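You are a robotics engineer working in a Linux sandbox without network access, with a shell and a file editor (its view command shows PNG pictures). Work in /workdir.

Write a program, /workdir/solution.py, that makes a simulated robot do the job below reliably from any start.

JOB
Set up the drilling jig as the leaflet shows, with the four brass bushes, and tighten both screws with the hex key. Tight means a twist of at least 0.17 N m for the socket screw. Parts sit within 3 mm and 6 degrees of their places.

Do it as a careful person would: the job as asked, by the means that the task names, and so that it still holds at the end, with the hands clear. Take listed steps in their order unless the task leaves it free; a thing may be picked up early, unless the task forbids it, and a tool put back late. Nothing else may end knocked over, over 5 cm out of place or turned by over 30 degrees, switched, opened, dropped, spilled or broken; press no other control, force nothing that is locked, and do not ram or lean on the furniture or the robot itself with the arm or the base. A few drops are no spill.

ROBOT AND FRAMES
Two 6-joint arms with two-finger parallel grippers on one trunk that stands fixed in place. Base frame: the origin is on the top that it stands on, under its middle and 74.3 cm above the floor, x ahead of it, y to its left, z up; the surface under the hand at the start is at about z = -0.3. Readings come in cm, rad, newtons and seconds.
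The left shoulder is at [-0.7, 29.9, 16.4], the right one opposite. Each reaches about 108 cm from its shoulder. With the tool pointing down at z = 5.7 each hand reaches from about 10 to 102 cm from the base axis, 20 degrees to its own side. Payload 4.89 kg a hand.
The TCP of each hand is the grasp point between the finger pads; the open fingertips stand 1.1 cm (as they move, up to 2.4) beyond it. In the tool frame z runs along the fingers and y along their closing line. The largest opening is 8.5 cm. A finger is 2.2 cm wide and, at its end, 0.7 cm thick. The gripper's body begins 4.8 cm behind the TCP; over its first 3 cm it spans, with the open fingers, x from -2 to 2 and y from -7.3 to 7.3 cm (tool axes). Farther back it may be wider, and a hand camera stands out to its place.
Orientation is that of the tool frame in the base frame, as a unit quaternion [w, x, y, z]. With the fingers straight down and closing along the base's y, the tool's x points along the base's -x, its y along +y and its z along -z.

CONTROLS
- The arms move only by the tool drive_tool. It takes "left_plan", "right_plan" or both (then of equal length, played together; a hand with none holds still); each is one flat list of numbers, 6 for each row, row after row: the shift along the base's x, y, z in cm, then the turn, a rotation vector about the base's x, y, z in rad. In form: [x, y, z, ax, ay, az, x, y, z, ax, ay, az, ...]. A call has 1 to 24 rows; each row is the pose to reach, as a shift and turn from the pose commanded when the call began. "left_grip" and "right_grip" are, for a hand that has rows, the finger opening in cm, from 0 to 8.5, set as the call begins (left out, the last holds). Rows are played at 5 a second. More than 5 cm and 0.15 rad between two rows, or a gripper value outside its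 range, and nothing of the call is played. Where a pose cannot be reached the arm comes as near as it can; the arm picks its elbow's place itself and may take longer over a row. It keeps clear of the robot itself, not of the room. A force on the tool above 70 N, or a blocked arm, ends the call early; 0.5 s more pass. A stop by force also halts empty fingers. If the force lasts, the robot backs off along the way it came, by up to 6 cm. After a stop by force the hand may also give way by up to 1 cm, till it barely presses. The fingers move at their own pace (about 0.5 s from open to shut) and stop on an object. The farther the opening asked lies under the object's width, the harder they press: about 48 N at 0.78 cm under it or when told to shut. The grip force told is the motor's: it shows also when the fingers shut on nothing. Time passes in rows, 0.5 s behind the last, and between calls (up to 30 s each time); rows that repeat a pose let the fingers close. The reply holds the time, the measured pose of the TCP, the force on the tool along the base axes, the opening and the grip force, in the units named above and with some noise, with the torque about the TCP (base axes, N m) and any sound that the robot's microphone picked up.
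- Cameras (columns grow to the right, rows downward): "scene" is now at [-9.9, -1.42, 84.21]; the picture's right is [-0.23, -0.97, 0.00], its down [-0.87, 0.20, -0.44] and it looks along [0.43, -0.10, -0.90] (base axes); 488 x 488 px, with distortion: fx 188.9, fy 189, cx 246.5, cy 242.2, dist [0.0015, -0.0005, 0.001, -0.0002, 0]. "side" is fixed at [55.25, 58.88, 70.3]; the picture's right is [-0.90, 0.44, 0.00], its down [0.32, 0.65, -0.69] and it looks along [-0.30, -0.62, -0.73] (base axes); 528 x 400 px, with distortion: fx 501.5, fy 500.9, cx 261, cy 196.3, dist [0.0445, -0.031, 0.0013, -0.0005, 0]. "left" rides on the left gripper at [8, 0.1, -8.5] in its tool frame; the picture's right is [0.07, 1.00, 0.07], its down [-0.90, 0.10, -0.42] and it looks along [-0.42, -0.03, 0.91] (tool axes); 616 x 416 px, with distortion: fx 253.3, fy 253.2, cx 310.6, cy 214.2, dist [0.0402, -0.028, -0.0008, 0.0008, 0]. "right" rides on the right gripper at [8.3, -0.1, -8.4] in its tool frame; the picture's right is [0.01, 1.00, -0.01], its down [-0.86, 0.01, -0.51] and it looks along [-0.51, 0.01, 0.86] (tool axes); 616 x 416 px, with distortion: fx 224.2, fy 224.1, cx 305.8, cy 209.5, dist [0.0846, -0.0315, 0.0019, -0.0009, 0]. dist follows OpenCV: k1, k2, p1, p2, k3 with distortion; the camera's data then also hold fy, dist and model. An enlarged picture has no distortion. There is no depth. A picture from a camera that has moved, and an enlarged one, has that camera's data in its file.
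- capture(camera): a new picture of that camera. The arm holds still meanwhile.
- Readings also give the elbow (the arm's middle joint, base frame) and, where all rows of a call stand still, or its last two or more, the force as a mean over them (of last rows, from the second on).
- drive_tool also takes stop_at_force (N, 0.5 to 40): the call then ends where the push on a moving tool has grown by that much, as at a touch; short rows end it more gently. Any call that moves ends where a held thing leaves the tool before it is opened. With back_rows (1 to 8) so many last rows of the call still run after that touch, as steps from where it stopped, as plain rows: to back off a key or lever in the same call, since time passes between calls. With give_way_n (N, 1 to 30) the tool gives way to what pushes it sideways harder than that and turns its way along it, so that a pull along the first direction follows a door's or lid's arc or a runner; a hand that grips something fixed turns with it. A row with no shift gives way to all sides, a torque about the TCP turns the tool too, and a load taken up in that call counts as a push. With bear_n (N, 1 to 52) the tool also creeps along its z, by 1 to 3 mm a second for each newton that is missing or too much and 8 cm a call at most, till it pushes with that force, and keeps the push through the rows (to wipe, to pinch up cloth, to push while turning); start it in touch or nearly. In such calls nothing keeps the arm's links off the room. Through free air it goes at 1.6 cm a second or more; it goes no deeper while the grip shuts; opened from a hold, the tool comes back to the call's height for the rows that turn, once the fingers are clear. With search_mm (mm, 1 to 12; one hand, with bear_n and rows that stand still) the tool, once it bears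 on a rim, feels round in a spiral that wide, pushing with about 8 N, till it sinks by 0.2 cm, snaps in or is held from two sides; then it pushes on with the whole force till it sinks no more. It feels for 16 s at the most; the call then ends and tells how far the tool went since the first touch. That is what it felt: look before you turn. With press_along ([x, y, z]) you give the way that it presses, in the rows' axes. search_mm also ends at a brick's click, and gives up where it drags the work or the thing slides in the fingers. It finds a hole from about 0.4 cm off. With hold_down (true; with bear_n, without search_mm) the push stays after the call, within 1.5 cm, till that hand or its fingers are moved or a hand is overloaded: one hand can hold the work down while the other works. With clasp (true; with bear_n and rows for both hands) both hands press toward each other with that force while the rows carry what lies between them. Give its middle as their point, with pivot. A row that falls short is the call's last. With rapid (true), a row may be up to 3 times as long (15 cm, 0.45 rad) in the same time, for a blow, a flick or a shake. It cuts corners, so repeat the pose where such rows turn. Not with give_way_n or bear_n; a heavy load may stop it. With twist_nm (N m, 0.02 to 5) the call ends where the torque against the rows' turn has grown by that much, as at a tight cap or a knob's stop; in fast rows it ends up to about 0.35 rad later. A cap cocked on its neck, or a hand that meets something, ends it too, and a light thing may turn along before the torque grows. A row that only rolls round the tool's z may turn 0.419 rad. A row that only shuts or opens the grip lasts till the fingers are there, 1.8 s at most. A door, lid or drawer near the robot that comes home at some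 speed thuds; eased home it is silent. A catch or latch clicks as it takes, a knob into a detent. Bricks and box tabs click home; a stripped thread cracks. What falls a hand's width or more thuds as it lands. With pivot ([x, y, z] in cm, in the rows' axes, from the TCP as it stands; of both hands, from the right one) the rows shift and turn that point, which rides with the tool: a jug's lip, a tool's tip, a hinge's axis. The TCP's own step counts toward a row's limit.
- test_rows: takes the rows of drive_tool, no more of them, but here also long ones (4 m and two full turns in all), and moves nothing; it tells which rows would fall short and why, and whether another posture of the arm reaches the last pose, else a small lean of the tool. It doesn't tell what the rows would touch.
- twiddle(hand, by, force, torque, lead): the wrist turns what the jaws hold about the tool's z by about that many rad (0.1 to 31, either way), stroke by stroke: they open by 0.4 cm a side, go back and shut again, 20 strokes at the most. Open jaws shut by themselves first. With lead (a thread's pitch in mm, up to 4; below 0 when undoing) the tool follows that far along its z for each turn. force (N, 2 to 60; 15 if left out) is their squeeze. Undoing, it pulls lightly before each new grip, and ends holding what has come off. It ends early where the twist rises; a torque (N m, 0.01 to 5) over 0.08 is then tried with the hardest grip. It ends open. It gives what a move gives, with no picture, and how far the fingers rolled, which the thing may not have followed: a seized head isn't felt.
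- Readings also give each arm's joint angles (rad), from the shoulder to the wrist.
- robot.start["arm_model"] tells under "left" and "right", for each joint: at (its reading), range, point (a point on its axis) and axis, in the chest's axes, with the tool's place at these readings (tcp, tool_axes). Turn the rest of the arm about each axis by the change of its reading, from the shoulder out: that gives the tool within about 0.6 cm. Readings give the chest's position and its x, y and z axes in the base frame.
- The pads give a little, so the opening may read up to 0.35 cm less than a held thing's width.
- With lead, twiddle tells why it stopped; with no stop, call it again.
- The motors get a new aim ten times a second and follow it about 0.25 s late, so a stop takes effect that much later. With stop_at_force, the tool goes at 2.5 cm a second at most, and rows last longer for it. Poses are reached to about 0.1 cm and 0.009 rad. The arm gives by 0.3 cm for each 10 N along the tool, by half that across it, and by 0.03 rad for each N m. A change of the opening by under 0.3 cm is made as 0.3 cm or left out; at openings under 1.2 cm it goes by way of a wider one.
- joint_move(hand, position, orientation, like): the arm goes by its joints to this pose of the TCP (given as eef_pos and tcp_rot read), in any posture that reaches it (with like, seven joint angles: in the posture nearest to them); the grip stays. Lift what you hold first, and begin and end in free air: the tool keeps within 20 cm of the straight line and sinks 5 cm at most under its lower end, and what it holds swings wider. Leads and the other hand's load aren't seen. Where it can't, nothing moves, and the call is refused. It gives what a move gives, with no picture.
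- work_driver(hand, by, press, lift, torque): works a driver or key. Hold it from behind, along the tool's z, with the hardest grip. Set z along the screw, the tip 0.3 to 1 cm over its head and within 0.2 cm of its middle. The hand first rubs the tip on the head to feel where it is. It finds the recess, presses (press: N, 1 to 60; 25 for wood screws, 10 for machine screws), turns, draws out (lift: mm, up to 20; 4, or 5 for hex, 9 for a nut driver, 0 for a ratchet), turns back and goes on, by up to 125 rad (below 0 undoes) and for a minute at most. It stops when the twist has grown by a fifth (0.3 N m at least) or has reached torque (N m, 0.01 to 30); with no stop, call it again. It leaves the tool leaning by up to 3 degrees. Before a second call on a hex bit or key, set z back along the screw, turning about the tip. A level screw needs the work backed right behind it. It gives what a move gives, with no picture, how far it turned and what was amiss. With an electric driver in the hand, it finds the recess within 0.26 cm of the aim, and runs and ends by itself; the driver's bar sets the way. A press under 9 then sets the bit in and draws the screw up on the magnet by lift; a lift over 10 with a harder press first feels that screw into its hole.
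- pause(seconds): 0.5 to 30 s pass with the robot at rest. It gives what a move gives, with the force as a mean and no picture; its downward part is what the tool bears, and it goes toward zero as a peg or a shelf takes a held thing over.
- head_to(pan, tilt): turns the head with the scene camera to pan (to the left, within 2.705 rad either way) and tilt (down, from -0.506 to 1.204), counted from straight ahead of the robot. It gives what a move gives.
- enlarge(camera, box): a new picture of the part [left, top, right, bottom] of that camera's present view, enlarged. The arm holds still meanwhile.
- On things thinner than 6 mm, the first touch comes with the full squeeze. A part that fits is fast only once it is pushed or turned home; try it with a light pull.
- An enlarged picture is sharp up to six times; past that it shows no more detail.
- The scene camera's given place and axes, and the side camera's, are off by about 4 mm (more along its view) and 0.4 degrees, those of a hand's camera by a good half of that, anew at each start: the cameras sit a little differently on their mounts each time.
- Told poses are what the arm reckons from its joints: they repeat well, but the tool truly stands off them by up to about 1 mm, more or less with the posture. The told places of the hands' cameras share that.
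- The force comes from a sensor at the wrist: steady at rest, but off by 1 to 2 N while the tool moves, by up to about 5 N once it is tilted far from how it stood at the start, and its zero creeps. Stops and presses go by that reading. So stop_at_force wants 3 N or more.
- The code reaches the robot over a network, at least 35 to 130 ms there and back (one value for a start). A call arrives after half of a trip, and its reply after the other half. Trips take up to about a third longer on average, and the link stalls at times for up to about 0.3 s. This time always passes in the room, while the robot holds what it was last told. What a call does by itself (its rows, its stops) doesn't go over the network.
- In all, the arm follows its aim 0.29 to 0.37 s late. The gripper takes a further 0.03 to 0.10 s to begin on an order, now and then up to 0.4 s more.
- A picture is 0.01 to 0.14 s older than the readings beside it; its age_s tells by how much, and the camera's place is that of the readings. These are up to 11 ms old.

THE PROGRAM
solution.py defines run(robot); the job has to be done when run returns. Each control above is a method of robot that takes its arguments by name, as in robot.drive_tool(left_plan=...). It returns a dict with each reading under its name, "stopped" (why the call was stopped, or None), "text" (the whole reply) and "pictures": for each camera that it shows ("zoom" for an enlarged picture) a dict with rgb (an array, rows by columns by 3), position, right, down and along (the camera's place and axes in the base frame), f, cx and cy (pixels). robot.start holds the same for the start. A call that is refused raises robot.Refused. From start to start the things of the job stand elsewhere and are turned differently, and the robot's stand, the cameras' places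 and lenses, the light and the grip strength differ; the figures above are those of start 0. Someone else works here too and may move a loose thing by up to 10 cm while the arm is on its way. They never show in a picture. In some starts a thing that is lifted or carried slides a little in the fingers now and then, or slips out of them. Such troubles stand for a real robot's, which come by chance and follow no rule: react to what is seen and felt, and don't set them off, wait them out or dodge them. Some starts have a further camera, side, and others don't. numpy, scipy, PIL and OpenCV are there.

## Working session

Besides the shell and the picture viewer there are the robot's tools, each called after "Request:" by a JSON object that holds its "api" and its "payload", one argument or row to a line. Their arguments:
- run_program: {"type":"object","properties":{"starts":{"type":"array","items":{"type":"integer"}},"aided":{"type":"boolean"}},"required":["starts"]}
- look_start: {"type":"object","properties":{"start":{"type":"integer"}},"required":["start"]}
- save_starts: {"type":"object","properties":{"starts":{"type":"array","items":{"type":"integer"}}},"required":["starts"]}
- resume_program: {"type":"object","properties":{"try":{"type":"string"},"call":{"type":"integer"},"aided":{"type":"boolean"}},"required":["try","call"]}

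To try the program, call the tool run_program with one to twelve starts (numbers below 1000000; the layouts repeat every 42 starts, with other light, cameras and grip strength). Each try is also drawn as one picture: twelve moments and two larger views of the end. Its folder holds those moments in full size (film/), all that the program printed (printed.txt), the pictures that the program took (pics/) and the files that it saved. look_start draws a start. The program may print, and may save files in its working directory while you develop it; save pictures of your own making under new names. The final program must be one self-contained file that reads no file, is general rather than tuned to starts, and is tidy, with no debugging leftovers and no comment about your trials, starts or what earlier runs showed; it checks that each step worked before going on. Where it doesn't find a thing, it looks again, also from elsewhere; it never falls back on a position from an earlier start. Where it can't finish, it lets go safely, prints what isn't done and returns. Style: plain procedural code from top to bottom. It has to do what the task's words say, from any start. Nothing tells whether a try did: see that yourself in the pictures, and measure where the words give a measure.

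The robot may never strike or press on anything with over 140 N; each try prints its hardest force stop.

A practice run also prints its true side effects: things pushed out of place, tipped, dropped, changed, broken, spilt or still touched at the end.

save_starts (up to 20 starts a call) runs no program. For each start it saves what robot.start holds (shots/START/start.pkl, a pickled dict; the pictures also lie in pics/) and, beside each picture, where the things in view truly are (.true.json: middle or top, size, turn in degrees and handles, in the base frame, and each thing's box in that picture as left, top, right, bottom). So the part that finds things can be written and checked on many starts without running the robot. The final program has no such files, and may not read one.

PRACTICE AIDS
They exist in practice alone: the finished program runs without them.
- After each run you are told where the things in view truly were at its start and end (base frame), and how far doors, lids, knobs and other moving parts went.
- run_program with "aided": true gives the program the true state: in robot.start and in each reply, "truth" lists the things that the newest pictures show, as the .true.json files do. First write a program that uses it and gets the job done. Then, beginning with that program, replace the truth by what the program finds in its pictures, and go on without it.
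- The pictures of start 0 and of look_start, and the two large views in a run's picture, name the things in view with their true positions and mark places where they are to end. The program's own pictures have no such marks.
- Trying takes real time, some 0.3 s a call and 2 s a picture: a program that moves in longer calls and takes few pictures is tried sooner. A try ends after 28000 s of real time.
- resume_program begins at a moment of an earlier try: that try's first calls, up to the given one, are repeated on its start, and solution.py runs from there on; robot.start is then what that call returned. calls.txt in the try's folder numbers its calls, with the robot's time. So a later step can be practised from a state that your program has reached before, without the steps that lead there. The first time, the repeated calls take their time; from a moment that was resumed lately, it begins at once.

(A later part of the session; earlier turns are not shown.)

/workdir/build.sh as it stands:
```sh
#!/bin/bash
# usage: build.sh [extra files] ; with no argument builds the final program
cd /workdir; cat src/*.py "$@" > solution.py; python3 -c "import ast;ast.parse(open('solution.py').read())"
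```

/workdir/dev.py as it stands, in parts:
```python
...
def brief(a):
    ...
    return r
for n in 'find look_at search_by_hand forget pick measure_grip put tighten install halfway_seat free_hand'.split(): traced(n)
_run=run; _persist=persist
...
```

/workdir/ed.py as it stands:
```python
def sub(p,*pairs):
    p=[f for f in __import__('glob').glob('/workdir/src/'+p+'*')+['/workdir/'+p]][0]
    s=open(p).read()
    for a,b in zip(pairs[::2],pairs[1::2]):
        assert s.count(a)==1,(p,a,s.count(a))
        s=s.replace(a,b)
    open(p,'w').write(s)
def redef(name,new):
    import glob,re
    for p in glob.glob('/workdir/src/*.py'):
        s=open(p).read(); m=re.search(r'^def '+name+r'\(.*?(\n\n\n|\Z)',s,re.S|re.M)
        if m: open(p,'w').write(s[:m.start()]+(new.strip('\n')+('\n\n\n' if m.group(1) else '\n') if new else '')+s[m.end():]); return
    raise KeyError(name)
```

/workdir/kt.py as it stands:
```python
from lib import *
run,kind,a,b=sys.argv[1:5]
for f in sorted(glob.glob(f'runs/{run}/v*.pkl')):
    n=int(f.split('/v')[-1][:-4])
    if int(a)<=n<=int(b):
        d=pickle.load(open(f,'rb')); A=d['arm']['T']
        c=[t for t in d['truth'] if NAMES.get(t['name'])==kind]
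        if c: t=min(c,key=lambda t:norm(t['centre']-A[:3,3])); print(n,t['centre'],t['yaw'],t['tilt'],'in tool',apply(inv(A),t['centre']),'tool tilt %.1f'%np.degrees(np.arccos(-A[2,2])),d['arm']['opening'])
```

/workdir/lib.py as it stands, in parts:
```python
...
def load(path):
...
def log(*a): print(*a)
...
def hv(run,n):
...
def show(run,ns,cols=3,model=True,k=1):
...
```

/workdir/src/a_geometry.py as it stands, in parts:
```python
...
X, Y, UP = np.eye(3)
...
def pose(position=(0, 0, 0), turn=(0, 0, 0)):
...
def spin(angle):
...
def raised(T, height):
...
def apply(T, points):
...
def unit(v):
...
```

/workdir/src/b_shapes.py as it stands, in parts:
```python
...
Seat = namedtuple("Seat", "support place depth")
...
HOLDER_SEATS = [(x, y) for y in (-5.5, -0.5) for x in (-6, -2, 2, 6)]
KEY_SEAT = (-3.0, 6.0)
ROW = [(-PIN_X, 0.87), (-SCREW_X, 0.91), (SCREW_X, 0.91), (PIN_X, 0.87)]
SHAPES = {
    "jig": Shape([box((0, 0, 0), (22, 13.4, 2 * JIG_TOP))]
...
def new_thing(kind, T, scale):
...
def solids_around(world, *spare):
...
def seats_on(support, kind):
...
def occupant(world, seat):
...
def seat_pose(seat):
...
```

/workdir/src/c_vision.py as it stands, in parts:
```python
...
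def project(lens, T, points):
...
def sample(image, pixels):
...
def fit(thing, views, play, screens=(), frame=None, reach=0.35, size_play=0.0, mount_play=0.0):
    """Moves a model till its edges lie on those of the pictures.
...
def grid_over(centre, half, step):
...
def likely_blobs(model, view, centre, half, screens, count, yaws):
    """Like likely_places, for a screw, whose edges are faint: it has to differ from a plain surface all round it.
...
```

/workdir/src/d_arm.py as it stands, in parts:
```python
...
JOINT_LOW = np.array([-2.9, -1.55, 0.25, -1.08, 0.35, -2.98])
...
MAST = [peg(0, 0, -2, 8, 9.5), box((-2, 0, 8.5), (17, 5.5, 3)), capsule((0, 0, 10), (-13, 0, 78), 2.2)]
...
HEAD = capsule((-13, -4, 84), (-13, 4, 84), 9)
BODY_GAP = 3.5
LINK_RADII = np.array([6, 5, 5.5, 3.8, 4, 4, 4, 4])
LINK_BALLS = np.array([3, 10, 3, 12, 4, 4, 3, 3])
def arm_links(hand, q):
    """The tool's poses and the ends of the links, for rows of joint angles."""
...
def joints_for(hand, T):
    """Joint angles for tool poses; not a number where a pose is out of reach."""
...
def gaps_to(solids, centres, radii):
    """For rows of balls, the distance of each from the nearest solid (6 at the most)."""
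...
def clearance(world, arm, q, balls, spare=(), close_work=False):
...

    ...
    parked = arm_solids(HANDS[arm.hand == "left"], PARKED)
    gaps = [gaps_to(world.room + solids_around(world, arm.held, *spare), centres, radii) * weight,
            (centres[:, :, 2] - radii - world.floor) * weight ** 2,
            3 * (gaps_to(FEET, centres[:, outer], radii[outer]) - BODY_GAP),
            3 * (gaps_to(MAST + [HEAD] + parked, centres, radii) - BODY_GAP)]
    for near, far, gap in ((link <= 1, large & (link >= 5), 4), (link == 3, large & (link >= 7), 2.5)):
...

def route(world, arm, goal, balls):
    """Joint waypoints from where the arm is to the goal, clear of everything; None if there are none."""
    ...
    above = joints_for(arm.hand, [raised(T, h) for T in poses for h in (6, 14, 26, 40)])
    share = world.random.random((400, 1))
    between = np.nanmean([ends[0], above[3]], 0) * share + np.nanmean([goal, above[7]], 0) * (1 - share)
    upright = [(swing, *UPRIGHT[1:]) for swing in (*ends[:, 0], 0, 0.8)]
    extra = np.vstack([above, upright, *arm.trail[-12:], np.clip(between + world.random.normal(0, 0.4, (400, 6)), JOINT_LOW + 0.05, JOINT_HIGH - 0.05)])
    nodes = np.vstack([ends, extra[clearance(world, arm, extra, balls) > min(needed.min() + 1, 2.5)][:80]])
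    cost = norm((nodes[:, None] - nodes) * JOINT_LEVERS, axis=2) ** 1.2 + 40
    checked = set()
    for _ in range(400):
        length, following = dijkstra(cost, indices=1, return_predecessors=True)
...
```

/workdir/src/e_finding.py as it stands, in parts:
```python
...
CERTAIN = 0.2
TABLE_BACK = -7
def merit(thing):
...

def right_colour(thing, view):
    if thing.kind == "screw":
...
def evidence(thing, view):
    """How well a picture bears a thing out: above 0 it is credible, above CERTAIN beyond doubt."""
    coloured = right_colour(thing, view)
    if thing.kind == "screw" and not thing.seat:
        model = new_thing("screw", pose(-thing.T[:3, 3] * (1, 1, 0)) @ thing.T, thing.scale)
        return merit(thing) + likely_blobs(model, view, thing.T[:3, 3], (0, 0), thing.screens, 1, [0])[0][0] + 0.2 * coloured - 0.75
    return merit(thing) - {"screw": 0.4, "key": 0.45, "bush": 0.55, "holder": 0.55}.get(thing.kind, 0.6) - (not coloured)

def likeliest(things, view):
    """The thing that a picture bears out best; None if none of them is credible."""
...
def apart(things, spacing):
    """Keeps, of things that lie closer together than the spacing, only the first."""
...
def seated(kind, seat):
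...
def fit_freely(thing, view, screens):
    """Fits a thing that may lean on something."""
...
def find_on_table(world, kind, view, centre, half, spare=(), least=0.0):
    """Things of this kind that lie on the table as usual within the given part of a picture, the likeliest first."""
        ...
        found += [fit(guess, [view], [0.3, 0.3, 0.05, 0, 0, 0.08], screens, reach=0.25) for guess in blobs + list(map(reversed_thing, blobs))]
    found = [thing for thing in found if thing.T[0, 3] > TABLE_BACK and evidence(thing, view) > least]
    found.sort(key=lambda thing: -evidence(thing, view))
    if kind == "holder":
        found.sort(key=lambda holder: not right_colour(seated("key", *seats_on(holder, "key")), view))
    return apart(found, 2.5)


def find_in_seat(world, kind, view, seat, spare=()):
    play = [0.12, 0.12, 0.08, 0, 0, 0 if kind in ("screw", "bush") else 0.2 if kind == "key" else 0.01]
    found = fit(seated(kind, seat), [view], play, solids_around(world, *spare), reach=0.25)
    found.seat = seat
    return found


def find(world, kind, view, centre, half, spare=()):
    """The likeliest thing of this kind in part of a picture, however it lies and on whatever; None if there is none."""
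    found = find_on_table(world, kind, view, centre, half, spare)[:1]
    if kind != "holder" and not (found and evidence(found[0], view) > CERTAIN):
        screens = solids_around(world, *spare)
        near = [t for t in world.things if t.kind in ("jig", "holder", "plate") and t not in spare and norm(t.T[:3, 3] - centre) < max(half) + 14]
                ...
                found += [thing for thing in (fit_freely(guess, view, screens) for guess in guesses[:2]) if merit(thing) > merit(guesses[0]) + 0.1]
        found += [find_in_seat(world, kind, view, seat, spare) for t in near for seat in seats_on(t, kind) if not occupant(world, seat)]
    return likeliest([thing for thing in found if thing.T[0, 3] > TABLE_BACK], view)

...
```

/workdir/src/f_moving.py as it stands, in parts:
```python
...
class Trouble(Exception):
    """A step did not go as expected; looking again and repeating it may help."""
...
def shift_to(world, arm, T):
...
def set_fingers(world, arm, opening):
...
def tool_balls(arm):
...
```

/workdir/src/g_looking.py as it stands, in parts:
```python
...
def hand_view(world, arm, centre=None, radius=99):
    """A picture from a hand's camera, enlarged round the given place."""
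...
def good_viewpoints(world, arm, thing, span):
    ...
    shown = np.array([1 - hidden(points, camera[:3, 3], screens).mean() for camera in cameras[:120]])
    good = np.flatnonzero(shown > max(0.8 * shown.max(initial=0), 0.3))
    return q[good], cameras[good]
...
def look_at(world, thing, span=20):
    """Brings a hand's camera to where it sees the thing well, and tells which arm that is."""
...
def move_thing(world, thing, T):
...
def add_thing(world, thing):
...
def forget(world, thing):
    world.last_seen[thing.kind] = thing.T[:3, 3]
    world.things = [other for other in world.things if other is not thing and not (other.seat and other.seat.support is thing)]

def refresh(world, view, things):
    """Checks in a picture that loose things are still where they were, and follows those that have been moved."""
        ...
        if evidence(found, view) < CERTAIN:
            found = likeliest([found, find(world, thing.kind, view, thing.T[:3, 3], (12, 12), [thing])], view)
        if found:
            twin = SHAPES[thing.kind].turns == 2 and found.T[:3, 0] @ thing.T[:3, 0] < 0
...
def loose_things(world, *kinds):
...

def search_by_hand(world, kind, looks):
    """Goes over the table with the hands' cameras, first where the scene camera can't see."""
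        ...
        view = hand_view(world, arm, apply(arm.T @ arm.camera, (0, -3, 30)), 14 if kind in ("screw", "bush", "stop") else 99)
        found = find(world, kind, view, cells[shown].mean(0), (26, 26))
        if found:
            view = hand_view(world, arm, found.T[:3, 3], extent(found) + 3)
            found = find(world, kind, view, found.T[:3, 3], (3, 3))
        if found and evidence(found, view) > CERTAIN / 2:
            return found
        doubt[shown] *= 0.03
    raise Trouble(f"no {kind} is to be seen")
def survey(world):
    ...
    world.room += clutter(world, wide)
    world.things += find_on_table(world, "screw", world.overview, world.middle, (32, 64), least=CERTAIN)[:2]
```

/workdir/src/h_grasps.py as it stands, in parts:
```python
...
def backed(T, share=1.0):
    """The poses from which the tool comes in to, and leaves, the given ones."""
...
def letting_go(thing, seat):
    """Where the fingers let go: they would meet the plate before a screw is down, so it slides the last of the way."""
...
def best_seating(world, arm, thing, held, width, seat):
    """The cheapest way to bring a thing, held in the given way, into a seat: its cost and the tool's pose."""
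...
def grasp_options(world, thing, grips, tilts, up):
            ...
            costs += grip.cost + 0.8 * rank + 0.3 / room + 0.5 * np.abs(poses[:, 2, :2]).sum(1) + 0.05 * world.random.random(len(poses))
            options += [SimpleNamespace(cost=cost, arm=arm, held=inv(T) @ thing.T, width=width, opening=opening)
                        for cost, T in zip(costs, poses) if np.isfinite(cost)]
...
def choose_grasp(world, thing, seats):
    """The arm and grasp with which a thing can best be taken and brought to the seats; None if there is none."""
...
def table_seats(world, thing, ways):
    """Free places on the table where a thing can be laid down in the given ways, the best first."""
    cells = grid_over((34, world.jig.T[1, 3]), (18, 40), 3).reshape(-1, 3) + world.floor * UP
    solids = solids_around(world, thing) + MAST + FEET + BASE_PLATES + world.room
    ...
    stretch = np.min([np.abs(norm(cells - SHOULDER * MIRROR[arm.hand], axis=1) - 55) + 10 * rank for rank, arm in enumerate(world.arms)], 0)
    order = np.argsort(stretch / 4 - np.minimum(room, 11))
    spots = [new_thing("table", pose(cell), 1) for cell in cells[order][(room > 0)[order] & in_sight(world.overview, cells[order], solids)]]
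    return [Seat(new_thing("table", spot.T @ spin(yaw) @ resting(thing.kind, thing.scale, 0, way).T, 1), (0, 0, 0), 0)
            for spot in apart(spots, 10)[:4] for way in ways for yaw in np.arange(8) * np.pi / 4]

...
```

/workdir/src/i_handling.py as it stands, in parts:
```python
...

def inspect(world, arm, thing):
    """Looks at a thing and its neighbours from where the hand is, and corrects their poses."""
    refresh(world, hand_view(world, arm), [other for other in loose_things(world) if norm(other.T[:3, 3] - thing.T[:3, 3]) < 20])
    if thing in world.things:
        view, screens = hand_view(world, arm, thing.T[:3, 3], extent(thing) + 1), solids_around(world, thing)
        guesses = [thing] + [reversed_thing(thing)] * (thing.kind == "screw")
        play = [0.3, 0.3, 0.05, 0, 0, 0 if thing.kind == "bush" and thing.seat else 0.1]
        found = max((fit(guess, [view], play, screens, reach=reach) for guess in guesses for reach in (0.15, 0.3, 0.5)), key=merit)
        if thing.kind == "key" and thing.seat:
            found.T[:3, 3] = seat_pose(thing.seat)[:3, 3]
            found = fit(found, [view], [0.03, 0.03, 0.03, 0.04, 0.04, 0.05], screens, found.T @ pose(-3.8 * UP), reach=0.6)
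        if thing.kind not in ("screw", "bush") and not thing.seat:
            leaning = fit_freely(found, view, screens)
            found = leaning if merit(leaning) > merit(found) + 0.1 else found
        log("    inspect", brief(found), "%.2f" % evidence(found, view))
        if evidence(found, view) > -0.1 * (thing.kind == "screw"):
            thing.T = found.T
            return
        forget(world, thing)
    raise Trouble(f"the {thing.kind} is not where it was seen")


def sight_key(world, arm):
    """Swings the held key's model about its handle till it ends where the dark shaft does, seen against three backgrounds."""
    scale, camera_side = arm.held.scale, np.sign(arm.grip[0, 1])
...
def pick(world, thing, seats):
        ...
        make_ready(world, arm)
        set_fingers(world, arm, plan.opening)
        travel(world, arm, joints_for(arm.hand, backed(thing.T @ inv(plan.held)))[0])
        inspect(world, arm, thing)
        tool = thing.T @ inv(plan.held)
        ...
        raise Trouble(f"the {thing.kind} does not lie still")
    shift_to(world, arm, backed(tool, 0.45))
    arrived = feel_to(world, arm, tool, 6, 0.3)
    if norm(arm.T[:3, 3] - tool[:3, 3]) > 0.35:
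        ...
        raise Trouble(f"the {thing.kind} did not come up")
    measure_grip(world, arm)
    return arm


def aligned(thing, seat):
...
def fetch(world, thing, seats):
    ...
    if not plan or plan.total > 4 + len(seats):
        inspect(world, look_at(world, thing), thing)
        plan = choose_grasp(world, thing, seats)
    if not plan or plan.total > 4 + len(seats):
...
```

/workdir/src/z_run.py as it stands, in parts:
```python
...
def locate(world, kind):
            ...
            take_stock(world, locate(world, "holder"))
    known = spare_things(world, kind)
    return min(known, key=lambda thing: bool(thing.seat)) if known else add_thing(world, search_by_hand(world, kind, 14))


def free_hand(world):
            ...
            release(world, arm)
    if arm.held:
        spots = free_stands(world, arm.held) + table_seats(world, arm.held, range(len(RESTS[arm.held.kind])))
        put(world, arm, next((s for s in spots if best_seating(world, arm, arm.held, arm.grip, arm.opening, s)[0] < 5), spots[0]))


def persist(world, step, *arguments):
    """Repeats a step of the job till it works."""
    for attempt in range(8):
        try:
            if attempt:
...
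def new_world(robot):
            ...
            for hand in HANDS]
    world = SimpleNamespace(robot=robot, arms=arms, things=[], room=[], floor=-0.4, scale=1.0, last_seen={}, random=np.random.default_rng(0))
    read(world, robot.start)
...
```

```bash
cd /workdir && python3 - <<'E'
from ed import *
sub('e_','''def right_colour(thing, view):''','''def threaded(screw, view):
    """Tells whether the brightness along the shank ripples at the pitch of the thread."""
    facing, along = unit(apply(inv(screw.T), view.eye) * (1, 1, 0)), np.arange(-1.8, 1.2, 0.02)
    lines = np.array([0.38 * apply(spin(a), facing) for a in np.arcsin(np.linspace(-1, 1, 13))])[:, None] + np.outer(along, UP)
    light = sample(view.rgb.mean(2, dtype="f4"), project(view.lens, view.T, apply(screw.T, screw.scale * lines)))
    ripple = np.tanh((2 * light[:, 3:-3] - light[:, 6:] - light[:, :-6]) / 10)
    waves = np.exp(2j * np.pi * np.outer(along[3:-3], np.linspace(0.975, 1.025, 5) / THREAD_PITCH))
    share = 2 * np.abs(ripple @ waves) ** 2 / len(waves) / ((ripple ** 2).sum(1, keepdims=True) + 1)
    return share.mean(0).max() > 0.12


def right_colour(thing, view):''',
'''        return merit(thing) + likely_blobs(model, view, thing.T[:3, 3], (0, 0), thing.screens, 1, [0])[0][0] + 0.2 * coloured - 0.75''',
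'''        blob = likely_blobs(model, view, thing.T[:3, 3], (0, 0), thing.screens, 1, [0])[0][0]
        return merit(thing) + blob + 0.2 * coloured + 0.4 * threaded(thing, view) - 0.75''',
'''def find(world, kind, view, centre, half, spare=()):
    """The likeliest thing of this kind in part of a picture, however it lies and on whatever; None if there is none."""
    found = find_on_table(world, kind, view, centre, half, spare)[:1]
    if kind != "holder" and not (found and evidence(found[0], view) > CERTAIN):''',
'''def find(world, kind, view, centre, half, spare=()):
    """Things of this kind in part of a picture, however they lie and on whatever, the likeliest first."""
    found = find_on_table(world, kind, view, centre, half, spare)
    if kind == "screw" or (kind != "holder" and not (found and evidence(found[0], view) > CERTAIN)):''',
'''    return likeliest([thing for thing in found if thing.T[0, 3] > TABLE_BACK], view)''','''    return credible([thing for thing in found if thing.T[0, 3] > TABLE_BACK], view)''',
'''    found = [thing for thing in found if thing.T[0, 3] > TABLE_BACK and evidence(thing, view) > least]
    found.sort(key=lambda thing: -evidence(thing, view))
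    if kind == "holder":
        found.sort(key=lambda holder: not right_colour(seated("key", *seats_on(holder, "key")), view))
''','''    found = credible(found, view, least)
    if kind == "holder":
        found.sort(key=lambda holder: not right_colour(seated("key", *seats_on(holder, "key")), view))
''','credible([thing for thing in found if thing.T[0, 3] > TABLE_BACK], view)','apart(credible(found, view), 2.5)')
redef('likeliest','''
def credible(things, view, least=0.0):
    """The things that a picture bears out, the likeliest first."""
    rated = [(evidence(thing, view), thing) for thing in things if thing.T[0, 3] > TABLE_BACK]
    return [thing for rate, thing in sorted(rated, key=lambda pair: -pair[0] - 0.15 * bool(pair[1].seat)) if rate > least]
''')
sub('b_','KEY_SEAT = (-3.0, 6.0)\n','KEY_SEAT = (-3.0, 6.0)\nTHREAD_PITCH = 0.125\n')
sub('g_','''            found = likeliest([found, find(world, thing.kind, view, thing.T[:3, 3], (12, 12), [thing])], view)
''','''            found = next(iter(credible([found] + find(world, thing.kind, view, thing.T[:3, 3], (12, 12), [thing])[:1], view)), None)
''',
'''        found = find(world, kind, view, cells[shown].mean(0), (26, 26))
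        if found:
            view = hand_view(world, arm, found.T[:3, 3], extent(found) + 3)
            found = find(world, kind, view, found.T[:3, 3], (3, 3))
        if found and evidence(found, view) > CERTAIN / 2:
            return found
''','''        guesses = [guess for rough in find(world, kind, view, cells[shown].mean(0), (26, 26))[:3]
                   for guess in find(world, kind, hand_view(world, arm, rough.T[:3, 3], extent(rough) + 2), rough.T[:3, 3], (3, 3))[:1]]
        for guess in guesses:
            with contextlib.suppress(Trouble):
                return examine(world, guess)
''',
'''def search_by_hand(''','''def examine(world, thing):
    """Makes sure from close by what a thing is and how it lies."""
    view = hand_view(world, look_at(world, thing, 14 + extent(thing)), thing.T[:3, 3], extent(thing) + 2)
    least = CERTAIN * (2 if thing.kind == "screw" else 0.5)
    for found in find(world, thing.kind, view, thing.T[:3, 3], (3, 3), [thing]):
        if found.seat or evidence(found, view) > least:
            move_thing(world, thing, found.T)
            thing.seat = found.seat
            return thing
    forget(world, thing)
    raise Trouble(f"the {thing.kind} is not where it was seen")


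def search_by_hand(''',
'''    world.last_seen[thing.kind] = thing.T[:3, 3]
''','''    if thing in world.things:
        world.last_seen[thing.kind] = thing.T[:3, 3]
''',
'''    good = np.flatnonzero(''','''    if thing.kind == "screw" and not thing.seat:
        shown *= norm(np.cross(unit(cameras[:120, :3, 3] - thing.T[:3, 3]), thing.T[:3, 2]), axis=1) ** 3
    good = np.flatnonzero(''')
sub('d_','''BODY_GAP = 3.5
''','''BODY_GAP = 3.3
''','''world.room + solids_around(world, arm.held, *spare), centres''','''world.room + MAST + solids_around(world, arm.held, *spare), centres''',
'''radii[outer]) - BODY_GAP),''','''radii[outer]) - np.where(large[outer], BODY_GAP, 0.7 * BODY_GAP)),''','gaps_to(MAST + [HEAD] + parked','gaps_to([HEAD] + parked')
E
grep -n "tops = \|for (level" -A3 src/e_finding.py | head; grep -n "likeliest(" src/*.py
```

```text
143:        tops = [(world.floor, centre, half)] + [(t.T[2, 3] + solids_of(t)[0].half[2], t.T[:3, 3], (11, 11)) for t in near]
144:        for (level, middle, size), way in itertools.product(tops, range(len(RESTS[kind]))):
145-            guesses = matches(resting(kind, world.scale, level, way), view, middle, size, screens)
146-            feet = np.array([(*guess.T[:2, 3], level) for guess in guesses])
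147-            borne = (level == world.floor) | (np.abs(np.min([distance(solid, feet) for solid in screens], 0)) < 0.2)
```

```bash
cd /workdir && python3 - <<'E'
from ed import *
sub('e_','return merit(thing) + blob + 0.2 * coloured + 0.4 * threaded(thing, view) - 0.75','return (merit(thing) + blob + 0.2 * coloured + 0.4 * threaded(thing, view) - 0.75) / 2',
'''    if kind == "screw" or (kind != "holder" and not (found and evidence(found[0], view) > CERTAIN)):''','''    if kind != "holder" and not (found and evidence(found[0], view) > CERTAIN):''',
'if not occupant(world, seat)]\n    return apart','if occupant(world, seat) in (None, *spare)]\n    return apart')
sub('g_','least = CERTAIN * (2 if thing.kind == "screw" else 0.5)','least = CERTAIN if thing.kind == "screw" else CERTAIN / 2','(32, 64), least=CERTAIN)','(32, 64), least=CERTAIN / 2)')
redef('inspect','''
def inspect(world, arm, thing):
    """Looks at a thing and its neighbours from where the hand is, and corrects their poses."""
    near = [other for other in loose_things(world) if other.kind != "screw" and norm(other.T[:3, 3] - thing.T[:3, 3]) < 20]
    refresh(world, hand_view(world, arm), near)
    if thing in world.things:
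        view, screens = hand_view(world, arm, thing.T[:3, 3], extent(thing) + 1), solids_around(world, thing)
        play = [0.3, 0.3, 0.05, 0, 0, 0 if thing.kind == "bush" and thing.seat else 0.1]
        found = max((fit(thing, [view], play, screens, reach=reach) for reach in (0.15, 0.3, 0.5)), key=merit)
        if thing.kind == "key" and thing.seat:
            found.T[:3, 3] = seat_pose(thing.seat)[:3, 3]
            found = fit(found, [view], [0.03, 0.03, 0.03, 0.04, 0.04, 0.05], screens, found.T @ pose(-3.8 * UP), reach=0.6)
        if thing.kind not in ("screw", "bush") and not thing.seat:
            leaning = fit_freely(found, view, screens)
            found = leaning if merit(leaning) > merit(found) + 0.1 else found
        log("    inspect", brief(found), "%.2f" % evidence(found, view))
        if found.seen < 0.25:
            return
        if evidence(found, view) > -0.05 * (thing.kind == "screw"):
            thing.T = found.T
            return
        forget(world, thing)
    raise Trouble(f"the {thing.kind} is not where it was seen")
''')
sub('i_','        inspect(world, look_at(world, thing), thing)\n','        examine(world, thing)\n')
sub('z_','''    known = spare_things(world, kind)
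    return min(known, key=lambda thing: bool(thing.seat)) if known else add_thing(world, search_by_hand(world, kind, 14))
''','''    for thing in sorted(spare_things(world, kind), key=lambda thing: bool(thing.seat)):
        return examine(world, thing) if kind == "screw" else thing
    return add_thing(world, search_by_hand(world, kind, 14))
''','for attempt in range(8):\n        try','for attempt in range(12):\n        try')
E
sed -i "s/'find look_at search_by_hand/'find examine search_by_hand/" dev.py
ls runs/036_start7/w*; cat > t.py <<'E'
from lib import *
w=load('runs/036_start7/w274.pkl'); v=hv('036_start7',290); arm=[a for a in w.arms if a.hand=='right'][0]
t=[t for t in w.things if t.kind=='screw' and not t.seat][0]; t.T=v.held[0].T
arm.T=v.arm.T; arm.q=joints_for('right',arm.T)[0]; arm.opening=1.3; arm.held=t; arm.grip=inv(arm.T)@t.T
for o in w.things: print(brief(o))
print(arm.q,arm.T)
for s in table_seats(w,t,[0])[::8]: print(brief(s))
E
python3 t.py | grep -v "bush"
```

```text
runs/036_start7/w108.pkl
runs/036_start7/w15.pkl
runs/036_start7/w205.pkl
runs/036_start7/w244.pkl
runs/036_start7/w274.pkl
runs/036_start7/w45.pkl
runs/036_start7/w534.pkl
runs/036_start7/w535.pkl
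<leaflet [56.95 73.59 -0.41] yaw -87.6 tilt 0.0 m0.93 s0.94>
<leaflet [56.19 -7.41 -0.4 ] yaw -91.2 tilt 0.0 m0.85 s1.00>
<jig [29.26  1.62  0.64] yaw -86.7 tilt 0.0 m0.88 s1.00>
<holder [ 33.16 -25.94   1.75] yaw -83.1 tilt 0.0 m0.80 s1.00>
<key [ 39.14 -21.99   6.03] yaw -83.1 tilt 0.0>
<plate [32.51  1.83  3.73] yaw -86.7 tilt 0.0 m0.99 s1.00>
<fence [33.78  1.83  2.32] yaw -86.8 tilt 0.0 m0.90 s1.00>
<screw [33.68  4.26  3.45] yaw -86.7 tilt 0.0 m0.55 s1.00>
<screw [ 23.01 -12.73   4.13] yaw 13.7 tilt 84.2 m0.59 s1.00>
<stop [25.31  9.94  2.32] yaw -86.9 tilt 0.0 m0.98 s1.00>
[ 0.58 -0.06  2.38  2.03  1.48  0.33] [[ -0.93  -0.24  -0.29  21.54]
 [ -0.23   0.97  -0.07 -13.11]
 [  0.3   -0.    -0.95   6.24]
 [  0.     0.     0.     1.  ]]
seat(table,[49.   30.62  0.16])
seat(table,[31.   30.62  0.16])
seat(table,[40.   36.62  0.16])
seat(table,[16.   21.62  0.16])
```

View /workdir/runs/036_start7/film.png

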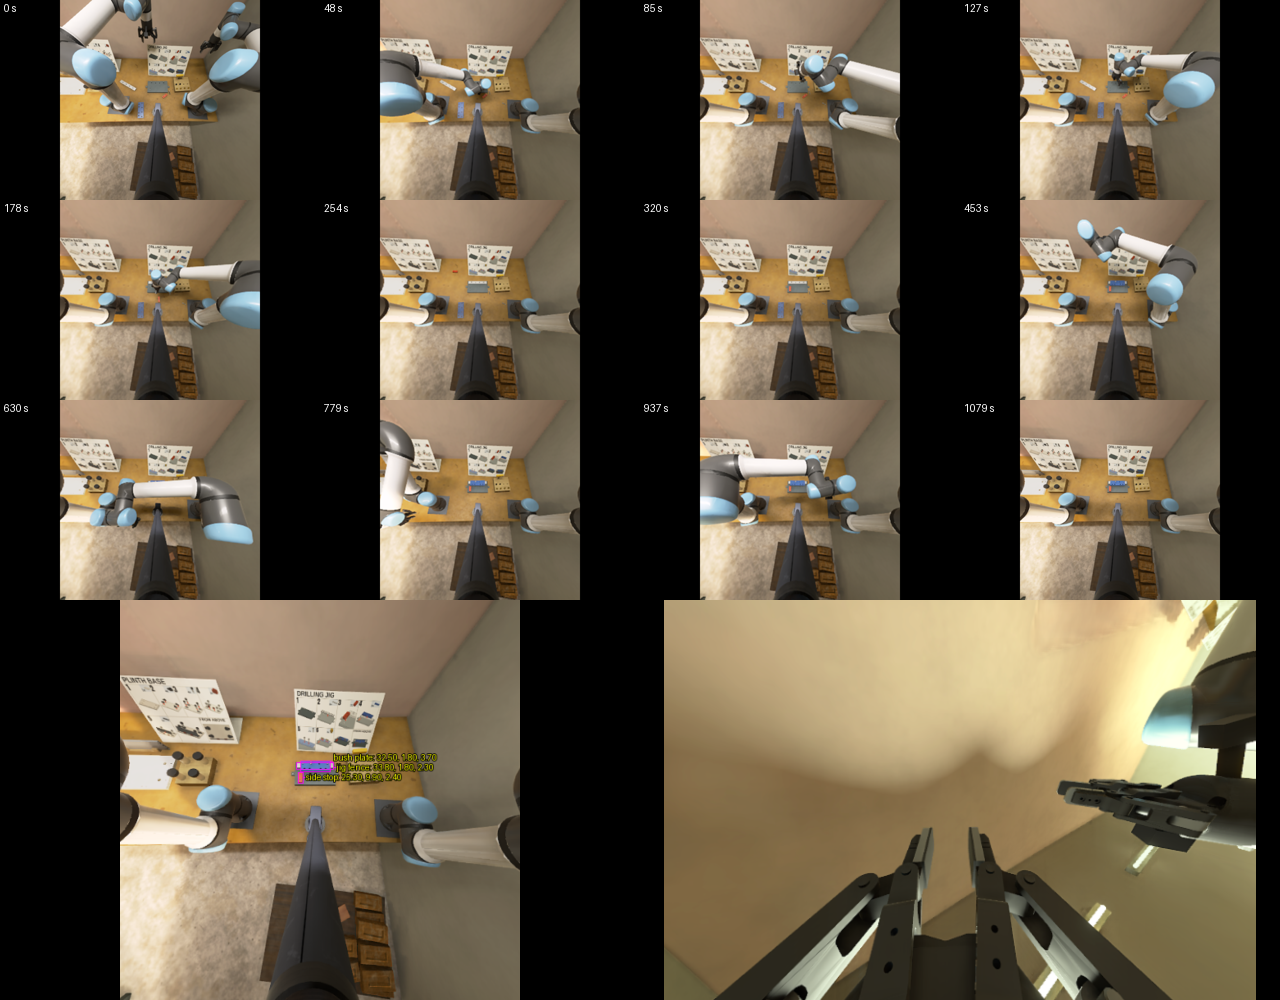

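```bash
cd /workdir && ls runs/036_start7/film | tail -4; python3 -c "
import cv2,glob,numpy as np
f=sorted(glob.glob('runs/036_start7/film/*scene*') or glob.glob('runs/036_start7/film/*'))
ims=[cv2.imread(x) for x in (f[6],f[-1])]
h,w=ims[0].shape[:2]
cv2.imwrite('pics/a.png',np.hstack([cv2.resize(i[int(.3*h):int(.55*h),int(.35*w):int(.75*w)],None,fx=3,fy=3) for i in ims]))"
```

```text
08_630s.png
09_779s.png
10_937s.png
11_1079s.png
```

View /workdir/pics/a.png

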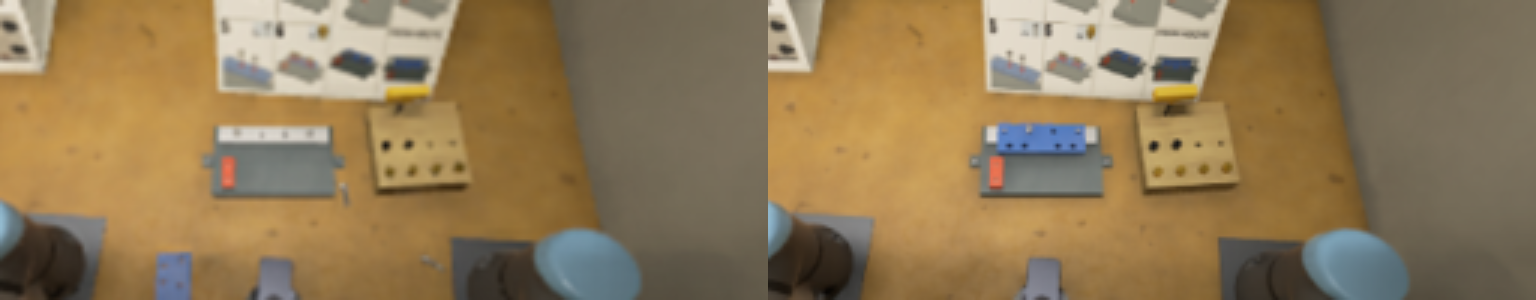

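```bash
cd /workdir && python3 - <<'E'
from ed import *
sub('d_','''    share = world.random.random((400, 1))
    between = np.nanmean([ends[0], above[3]], 0) * share + np.nanmean([goal, above[7]], 0) * (1 - share)
''','''    share, detour = world.random.random((400, 1)), world.random.uniform(0.1, 1.1, (400, 1))
    lift = np.nan_to_num(above[[3, 7]] - ends) / 2
    between = (ends[0] + detour * lift[0]) * share + (goal + detour * lift[1]) * (1 - share) + detour * world.random.normal(0, 0.45, (400, 6))
''','np.clip(between + world.random.normal(0, 0.4, (400, 6)), JOINT_LOW','np.clip(between, JOINT_LOW',
'''    checked = set()
''','''    if arm.held:
        cost += np.maximum(arm_links(arm.hand, nodes)[0][:, 2, 3] - poses[:, 2, 3].max(), 0) ** 2 / 2
    checked = set()
''','[:80]])','[:100]])')
sub('h_','grid_over((34, world.jig.T[1, 3]), (18, 40), 3)','grid_over((32, world.jig.T[1, 3]), (18, 48), 3)',
'order = np.argsort(stretch / 4 - np.minimum(room, 11))','order = np.argsort((stretch + norm(cells - thing.T[:3, 3], axis=1)) / 7 - np.minimum(room, 8))','apart(spots, 10)[:4]','apart(spots, 10)[:6]')
E
cat > t.py <<'E'
from lib import *
w=load('runs/036_start7/w274.pkl'); v=hv('036_start7',278); arm=[a for a in w.arms if a.hand=='right'][0]
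t=[t for t in w.things if t.kind=='screw' and not t.seat][0]; t.T=[x for x in hv('036_start7',283).things if x.kind=='screw' and x.T[2,3]<1][0].T
plate=[t for t in w.things if t.kind=='plate'][0]; seat=[s for s in seats_on(plate,'screw') if not occupant(w,s)][0]
for s in table_seats(w,t,[0])[::8]: print(brief(s))
t0=time.time(); spot=halfway_seat(w,t,[letting_go(t,seat)],np.inf); print(brief(spot),time.time()-t0)
for spot in (spot,Seat(new_thing('table',pose((49,30.6,0))@pose(-spot.support.T[:3,3]*[1,1,0])@spot.support.T,1),(0,0,0),0)):
    p=choose_grasp(w,t,[letting_go(t,spot)]); arm=p.arm; print(brief(p))
    arm.T=raised(t.T@inv(p.held),4); arm.q=joints_for(arm.hand,arm.T)[0]; arm.opening=1.3; arm.held=t; arm.grip=p.held
    c,tool=best_seating(w,arm,t,arm.grip,1.3,letting_go(t,spot))
    for k in range(3):
        r=route(w,arm,joints_for(arm.hand,raised(tool,4))[0],tool_balls(arm)); print(None if r is None else arm_links(arm.hand,r)[0][:,:3,3].round().tolist())
    arm.held=None
E
python3 t.py
```

```text
seat(table,[ 14.   -16.38   0.16])
seat(table,[14.   -4.38  0.16])
seat(table,[14.    7.62  0.16])
seat(table,[14.   19.62  0.16])
seat(table,[ 47.   -43.38   0.16])
seat(table,[ 35.   -46.38   0.16])
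seat(table,[ 14.   -16.38   0.16]) 1.7345590591430664
plan(right 2.17 2.51 zin[ 0.98 -0.15 -0.13])
[[23.0, -12.0, 6.0], [14.0, -16.0, 7.0]]
[[23.0, -12.0, 6.0], [14.0, -16.0, 7.0]]
[[23.0, -12.0, 6.0], [14.0, -16.0, 7.0]]
plan(right 2.20 2.27 zin[ 0.99  0.   -0.1 ])
[[21.0, -13.0, 6.0], [24.0, -5.0, 10.0], [47.0, 31.0, 7.0]]
[[21.0, -13.0, 6.0], [24.0, -10.0, 9.0], [47.0, 31.0, 7.0]]
[[21.0, -13.0, 6.0], [28.0, 12.0, 12.0], [47.0, 31.0, 7.0]]
```

```bash
cd /workdir && grep -a "confirm <key" runs/03[2-6]*/log.txt | sed 's/log.txt//; s/  */ /g' | cut -c6-150; python3 kt.py 036_start12 key 589 589;python3 kt.py 036_start12 key 740 740; python3 -c "
from lib import *
show('036_start12',[589,740,1085],3,True,.7)"
```

```text
034_start4/:[457] confirm <key [ 31.06 -23.19 5.57] yaw -91.6 tilt 0.0 m0.69 s0.94> [ 0.24 -0.06 0.04 0. 0. 0. ]
035_start4/:[428] confirm <key [ 31.69 -24.38 5.61] yaw -93.5 tilt 0.0 m0.73 s0.78> [0.22 0.11 0.12 0. 0. 0. ]
036_start11/:[470] confirm <key [ 41.59 -17.39 4.85] yaw -81.2 tilt 0.0 m0.94 s0.80> [-0.08 -0.02 0.03 0. 0. 0. ]
036_start12/:[589] confirm <key [ 32.52 -29.96 5.55] yaw -93.1 tilt 0.0 m0.42 s0.94> [-0.1 0.14 0.03 0. 0. -0.01]
036_start12/:[740] confirm <key [ 32.86 -30.04 5.56] yaw -92.2 tilt 0.0 m0.35 s0.86> [0.19 0.03 0.03 0. 0. 0. ]
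036_start12/:[828] confirm <key [ 32.71 -30.07 5.56] yaw -92.5 tilt 0.0 m0.96 s0.82> [ 0.03 0. 0.04 0. 0. -0. ]
036_start12/:[933] confirm <key [ 32.72 -30.07 5.57] yaw -92.4 tilt 0.0 m0.93 s0.85> [0.05 0.01 0.03 0. 0. 0. ]
036_start12/:[1085] confirm <key [ 32.88 -30.07 5.55] yaw -93.6 tilt 0.0 m0.33 s0.84> [ 0.22 0. 0.03 0. 0. -0.02]
036_start13/:[514] confirm <key [ 19.85 -21.41 4.94] yaw -94.6 tilt 0.0 m0.94 s0.78> [0.05 0.03 0.06 0. 0. 0.01]
036_start6/:[409] confirm <key [ 31.75 -23.11 5.78] yaw -92.8 tilt 0.0 m0.89 s0.83> [-0.08 -0.04 -0.02 0. 0. 0. ]
036_start9/:[504] confirm <key [ 36.18 -11.46 5.49] yaw -109.1 tilt 0.0 m0.65 s0.78> [ 0.05 -0.21 0.09 0. 0. -0.01]
589 [32.9, -29.9, 5.6] 88.0 3 in tool [-4.05  0.16 11.35] tool tilt 47.0 7.91
740 [32.5, -29.9, 5.6] 87.0 3 in tool [-0.05  0.13 11.96] tool tilt 1.1 7.88
```

View /workdir/pics/a.png

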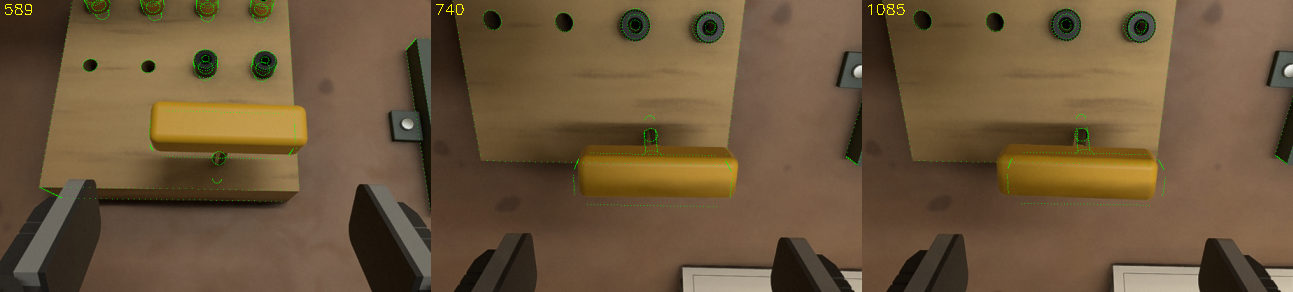

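```bash
cd /workdir && python3 - <<'E'
from ed import *
redef('find_in_seat','''
def find_in_seat(world, kind, view, seat, spare=()):
    """Fits a thing that is taken to sit in a seat; the key may lean in its hole and be turned."""
    guess, screens = seated(kind, seat), solids_around(world, *spare)
    if kind == "key":
        found = max((fit(new_thing(kind, guess.T @ spin(turn), guess.scale), [view], [0.04, 0.04, 0.04, 0.04, 0.04, 0.08], screens,
                         guess.T @ pose(-3.8 * UP), reach) for turn in (0, -0.25, 0.25) for reach in (0.4, 0.9)), key=merit)
    else:
        found = fit(guess, [view], [0.12, 0.12, 0.08, 0, 0, 0 if kind in ("screw", "bush") else 0.01], screens, reach=0.25)
    found.seat = seat
    return found
''')
sub('i_','''            found.T[:3, 3] = seat_pose(thing.seat)[:3, 3]
            found = fit(found, [view], [0.03, 0.03, 0.03, 0.04, 0.04, 0.05], screens, found.T @ pose(-3.8 * UP), reach=0.6)
''','''            found = find_in_seat(world, "key", view, thing.seat, [thing])
''','''    shift_to(world, arm, backed(tool, 0.45))
''','''    world.misses.append(tool[:3, 3])
    shift_to(world, arm, backed(tool, 0.45))
''','''    measure_grip(world, arm)
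    return arm
''','''    measure_grip(world, arm)
    world.misses.clear()
    return arm
''','''        set_fingers(world, arm, plan.opening)
        raise Trouble(f"the fingers missed''','''        set_fingers(world, arm, plan.opening)
        forget(world, thing)
        raise Trouble(f"the fingers missed''')
sub('h_','''            options += [Simple''','''            costs += sum(2.5 * np.exp(-norm(poses[:, :3, 3] - miss, axis=1) / 2) for miss in world.misses)
            options += [Simple''')
sub('z_','last_seen={}, random','last_seen={}, misses=[],\n                            random')
E
cat > t.py <<'E'
from lib import *
for n in (589,740,1085,828):
    v=hv('036_start12',n); w=SimpleNamespace(things=[t for t in v.things if t.kind!='key'])
    f=find_in_seat(w,'key',v,seats_on([t for t in v.things if t.kind=='holder'][0],'key')[0]); print(brief(f),evidence(f,v))
E
python3 t.py; ./build.sh dev.py
```

```text
<key [ 32.81 -29.95   5.55] yaw -92.4 tilt 3.3 m0.97 s0.93> 0.5232142857142856
<key [ 32.5  -29.96   5.52] yaw -92.8 tilt 2.9 m0.89 s0.94> 0.44230769230769235
<key [ 32.48 -30.22   5.51] yaw -92.6 tilt 3.2 m0.93 s0.94> 0.4828358208955224
<key [ 32.7  -30.07   5.53] yaw -92.6 tilt 0.4 m0.97 s0.80> 0.51875
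```

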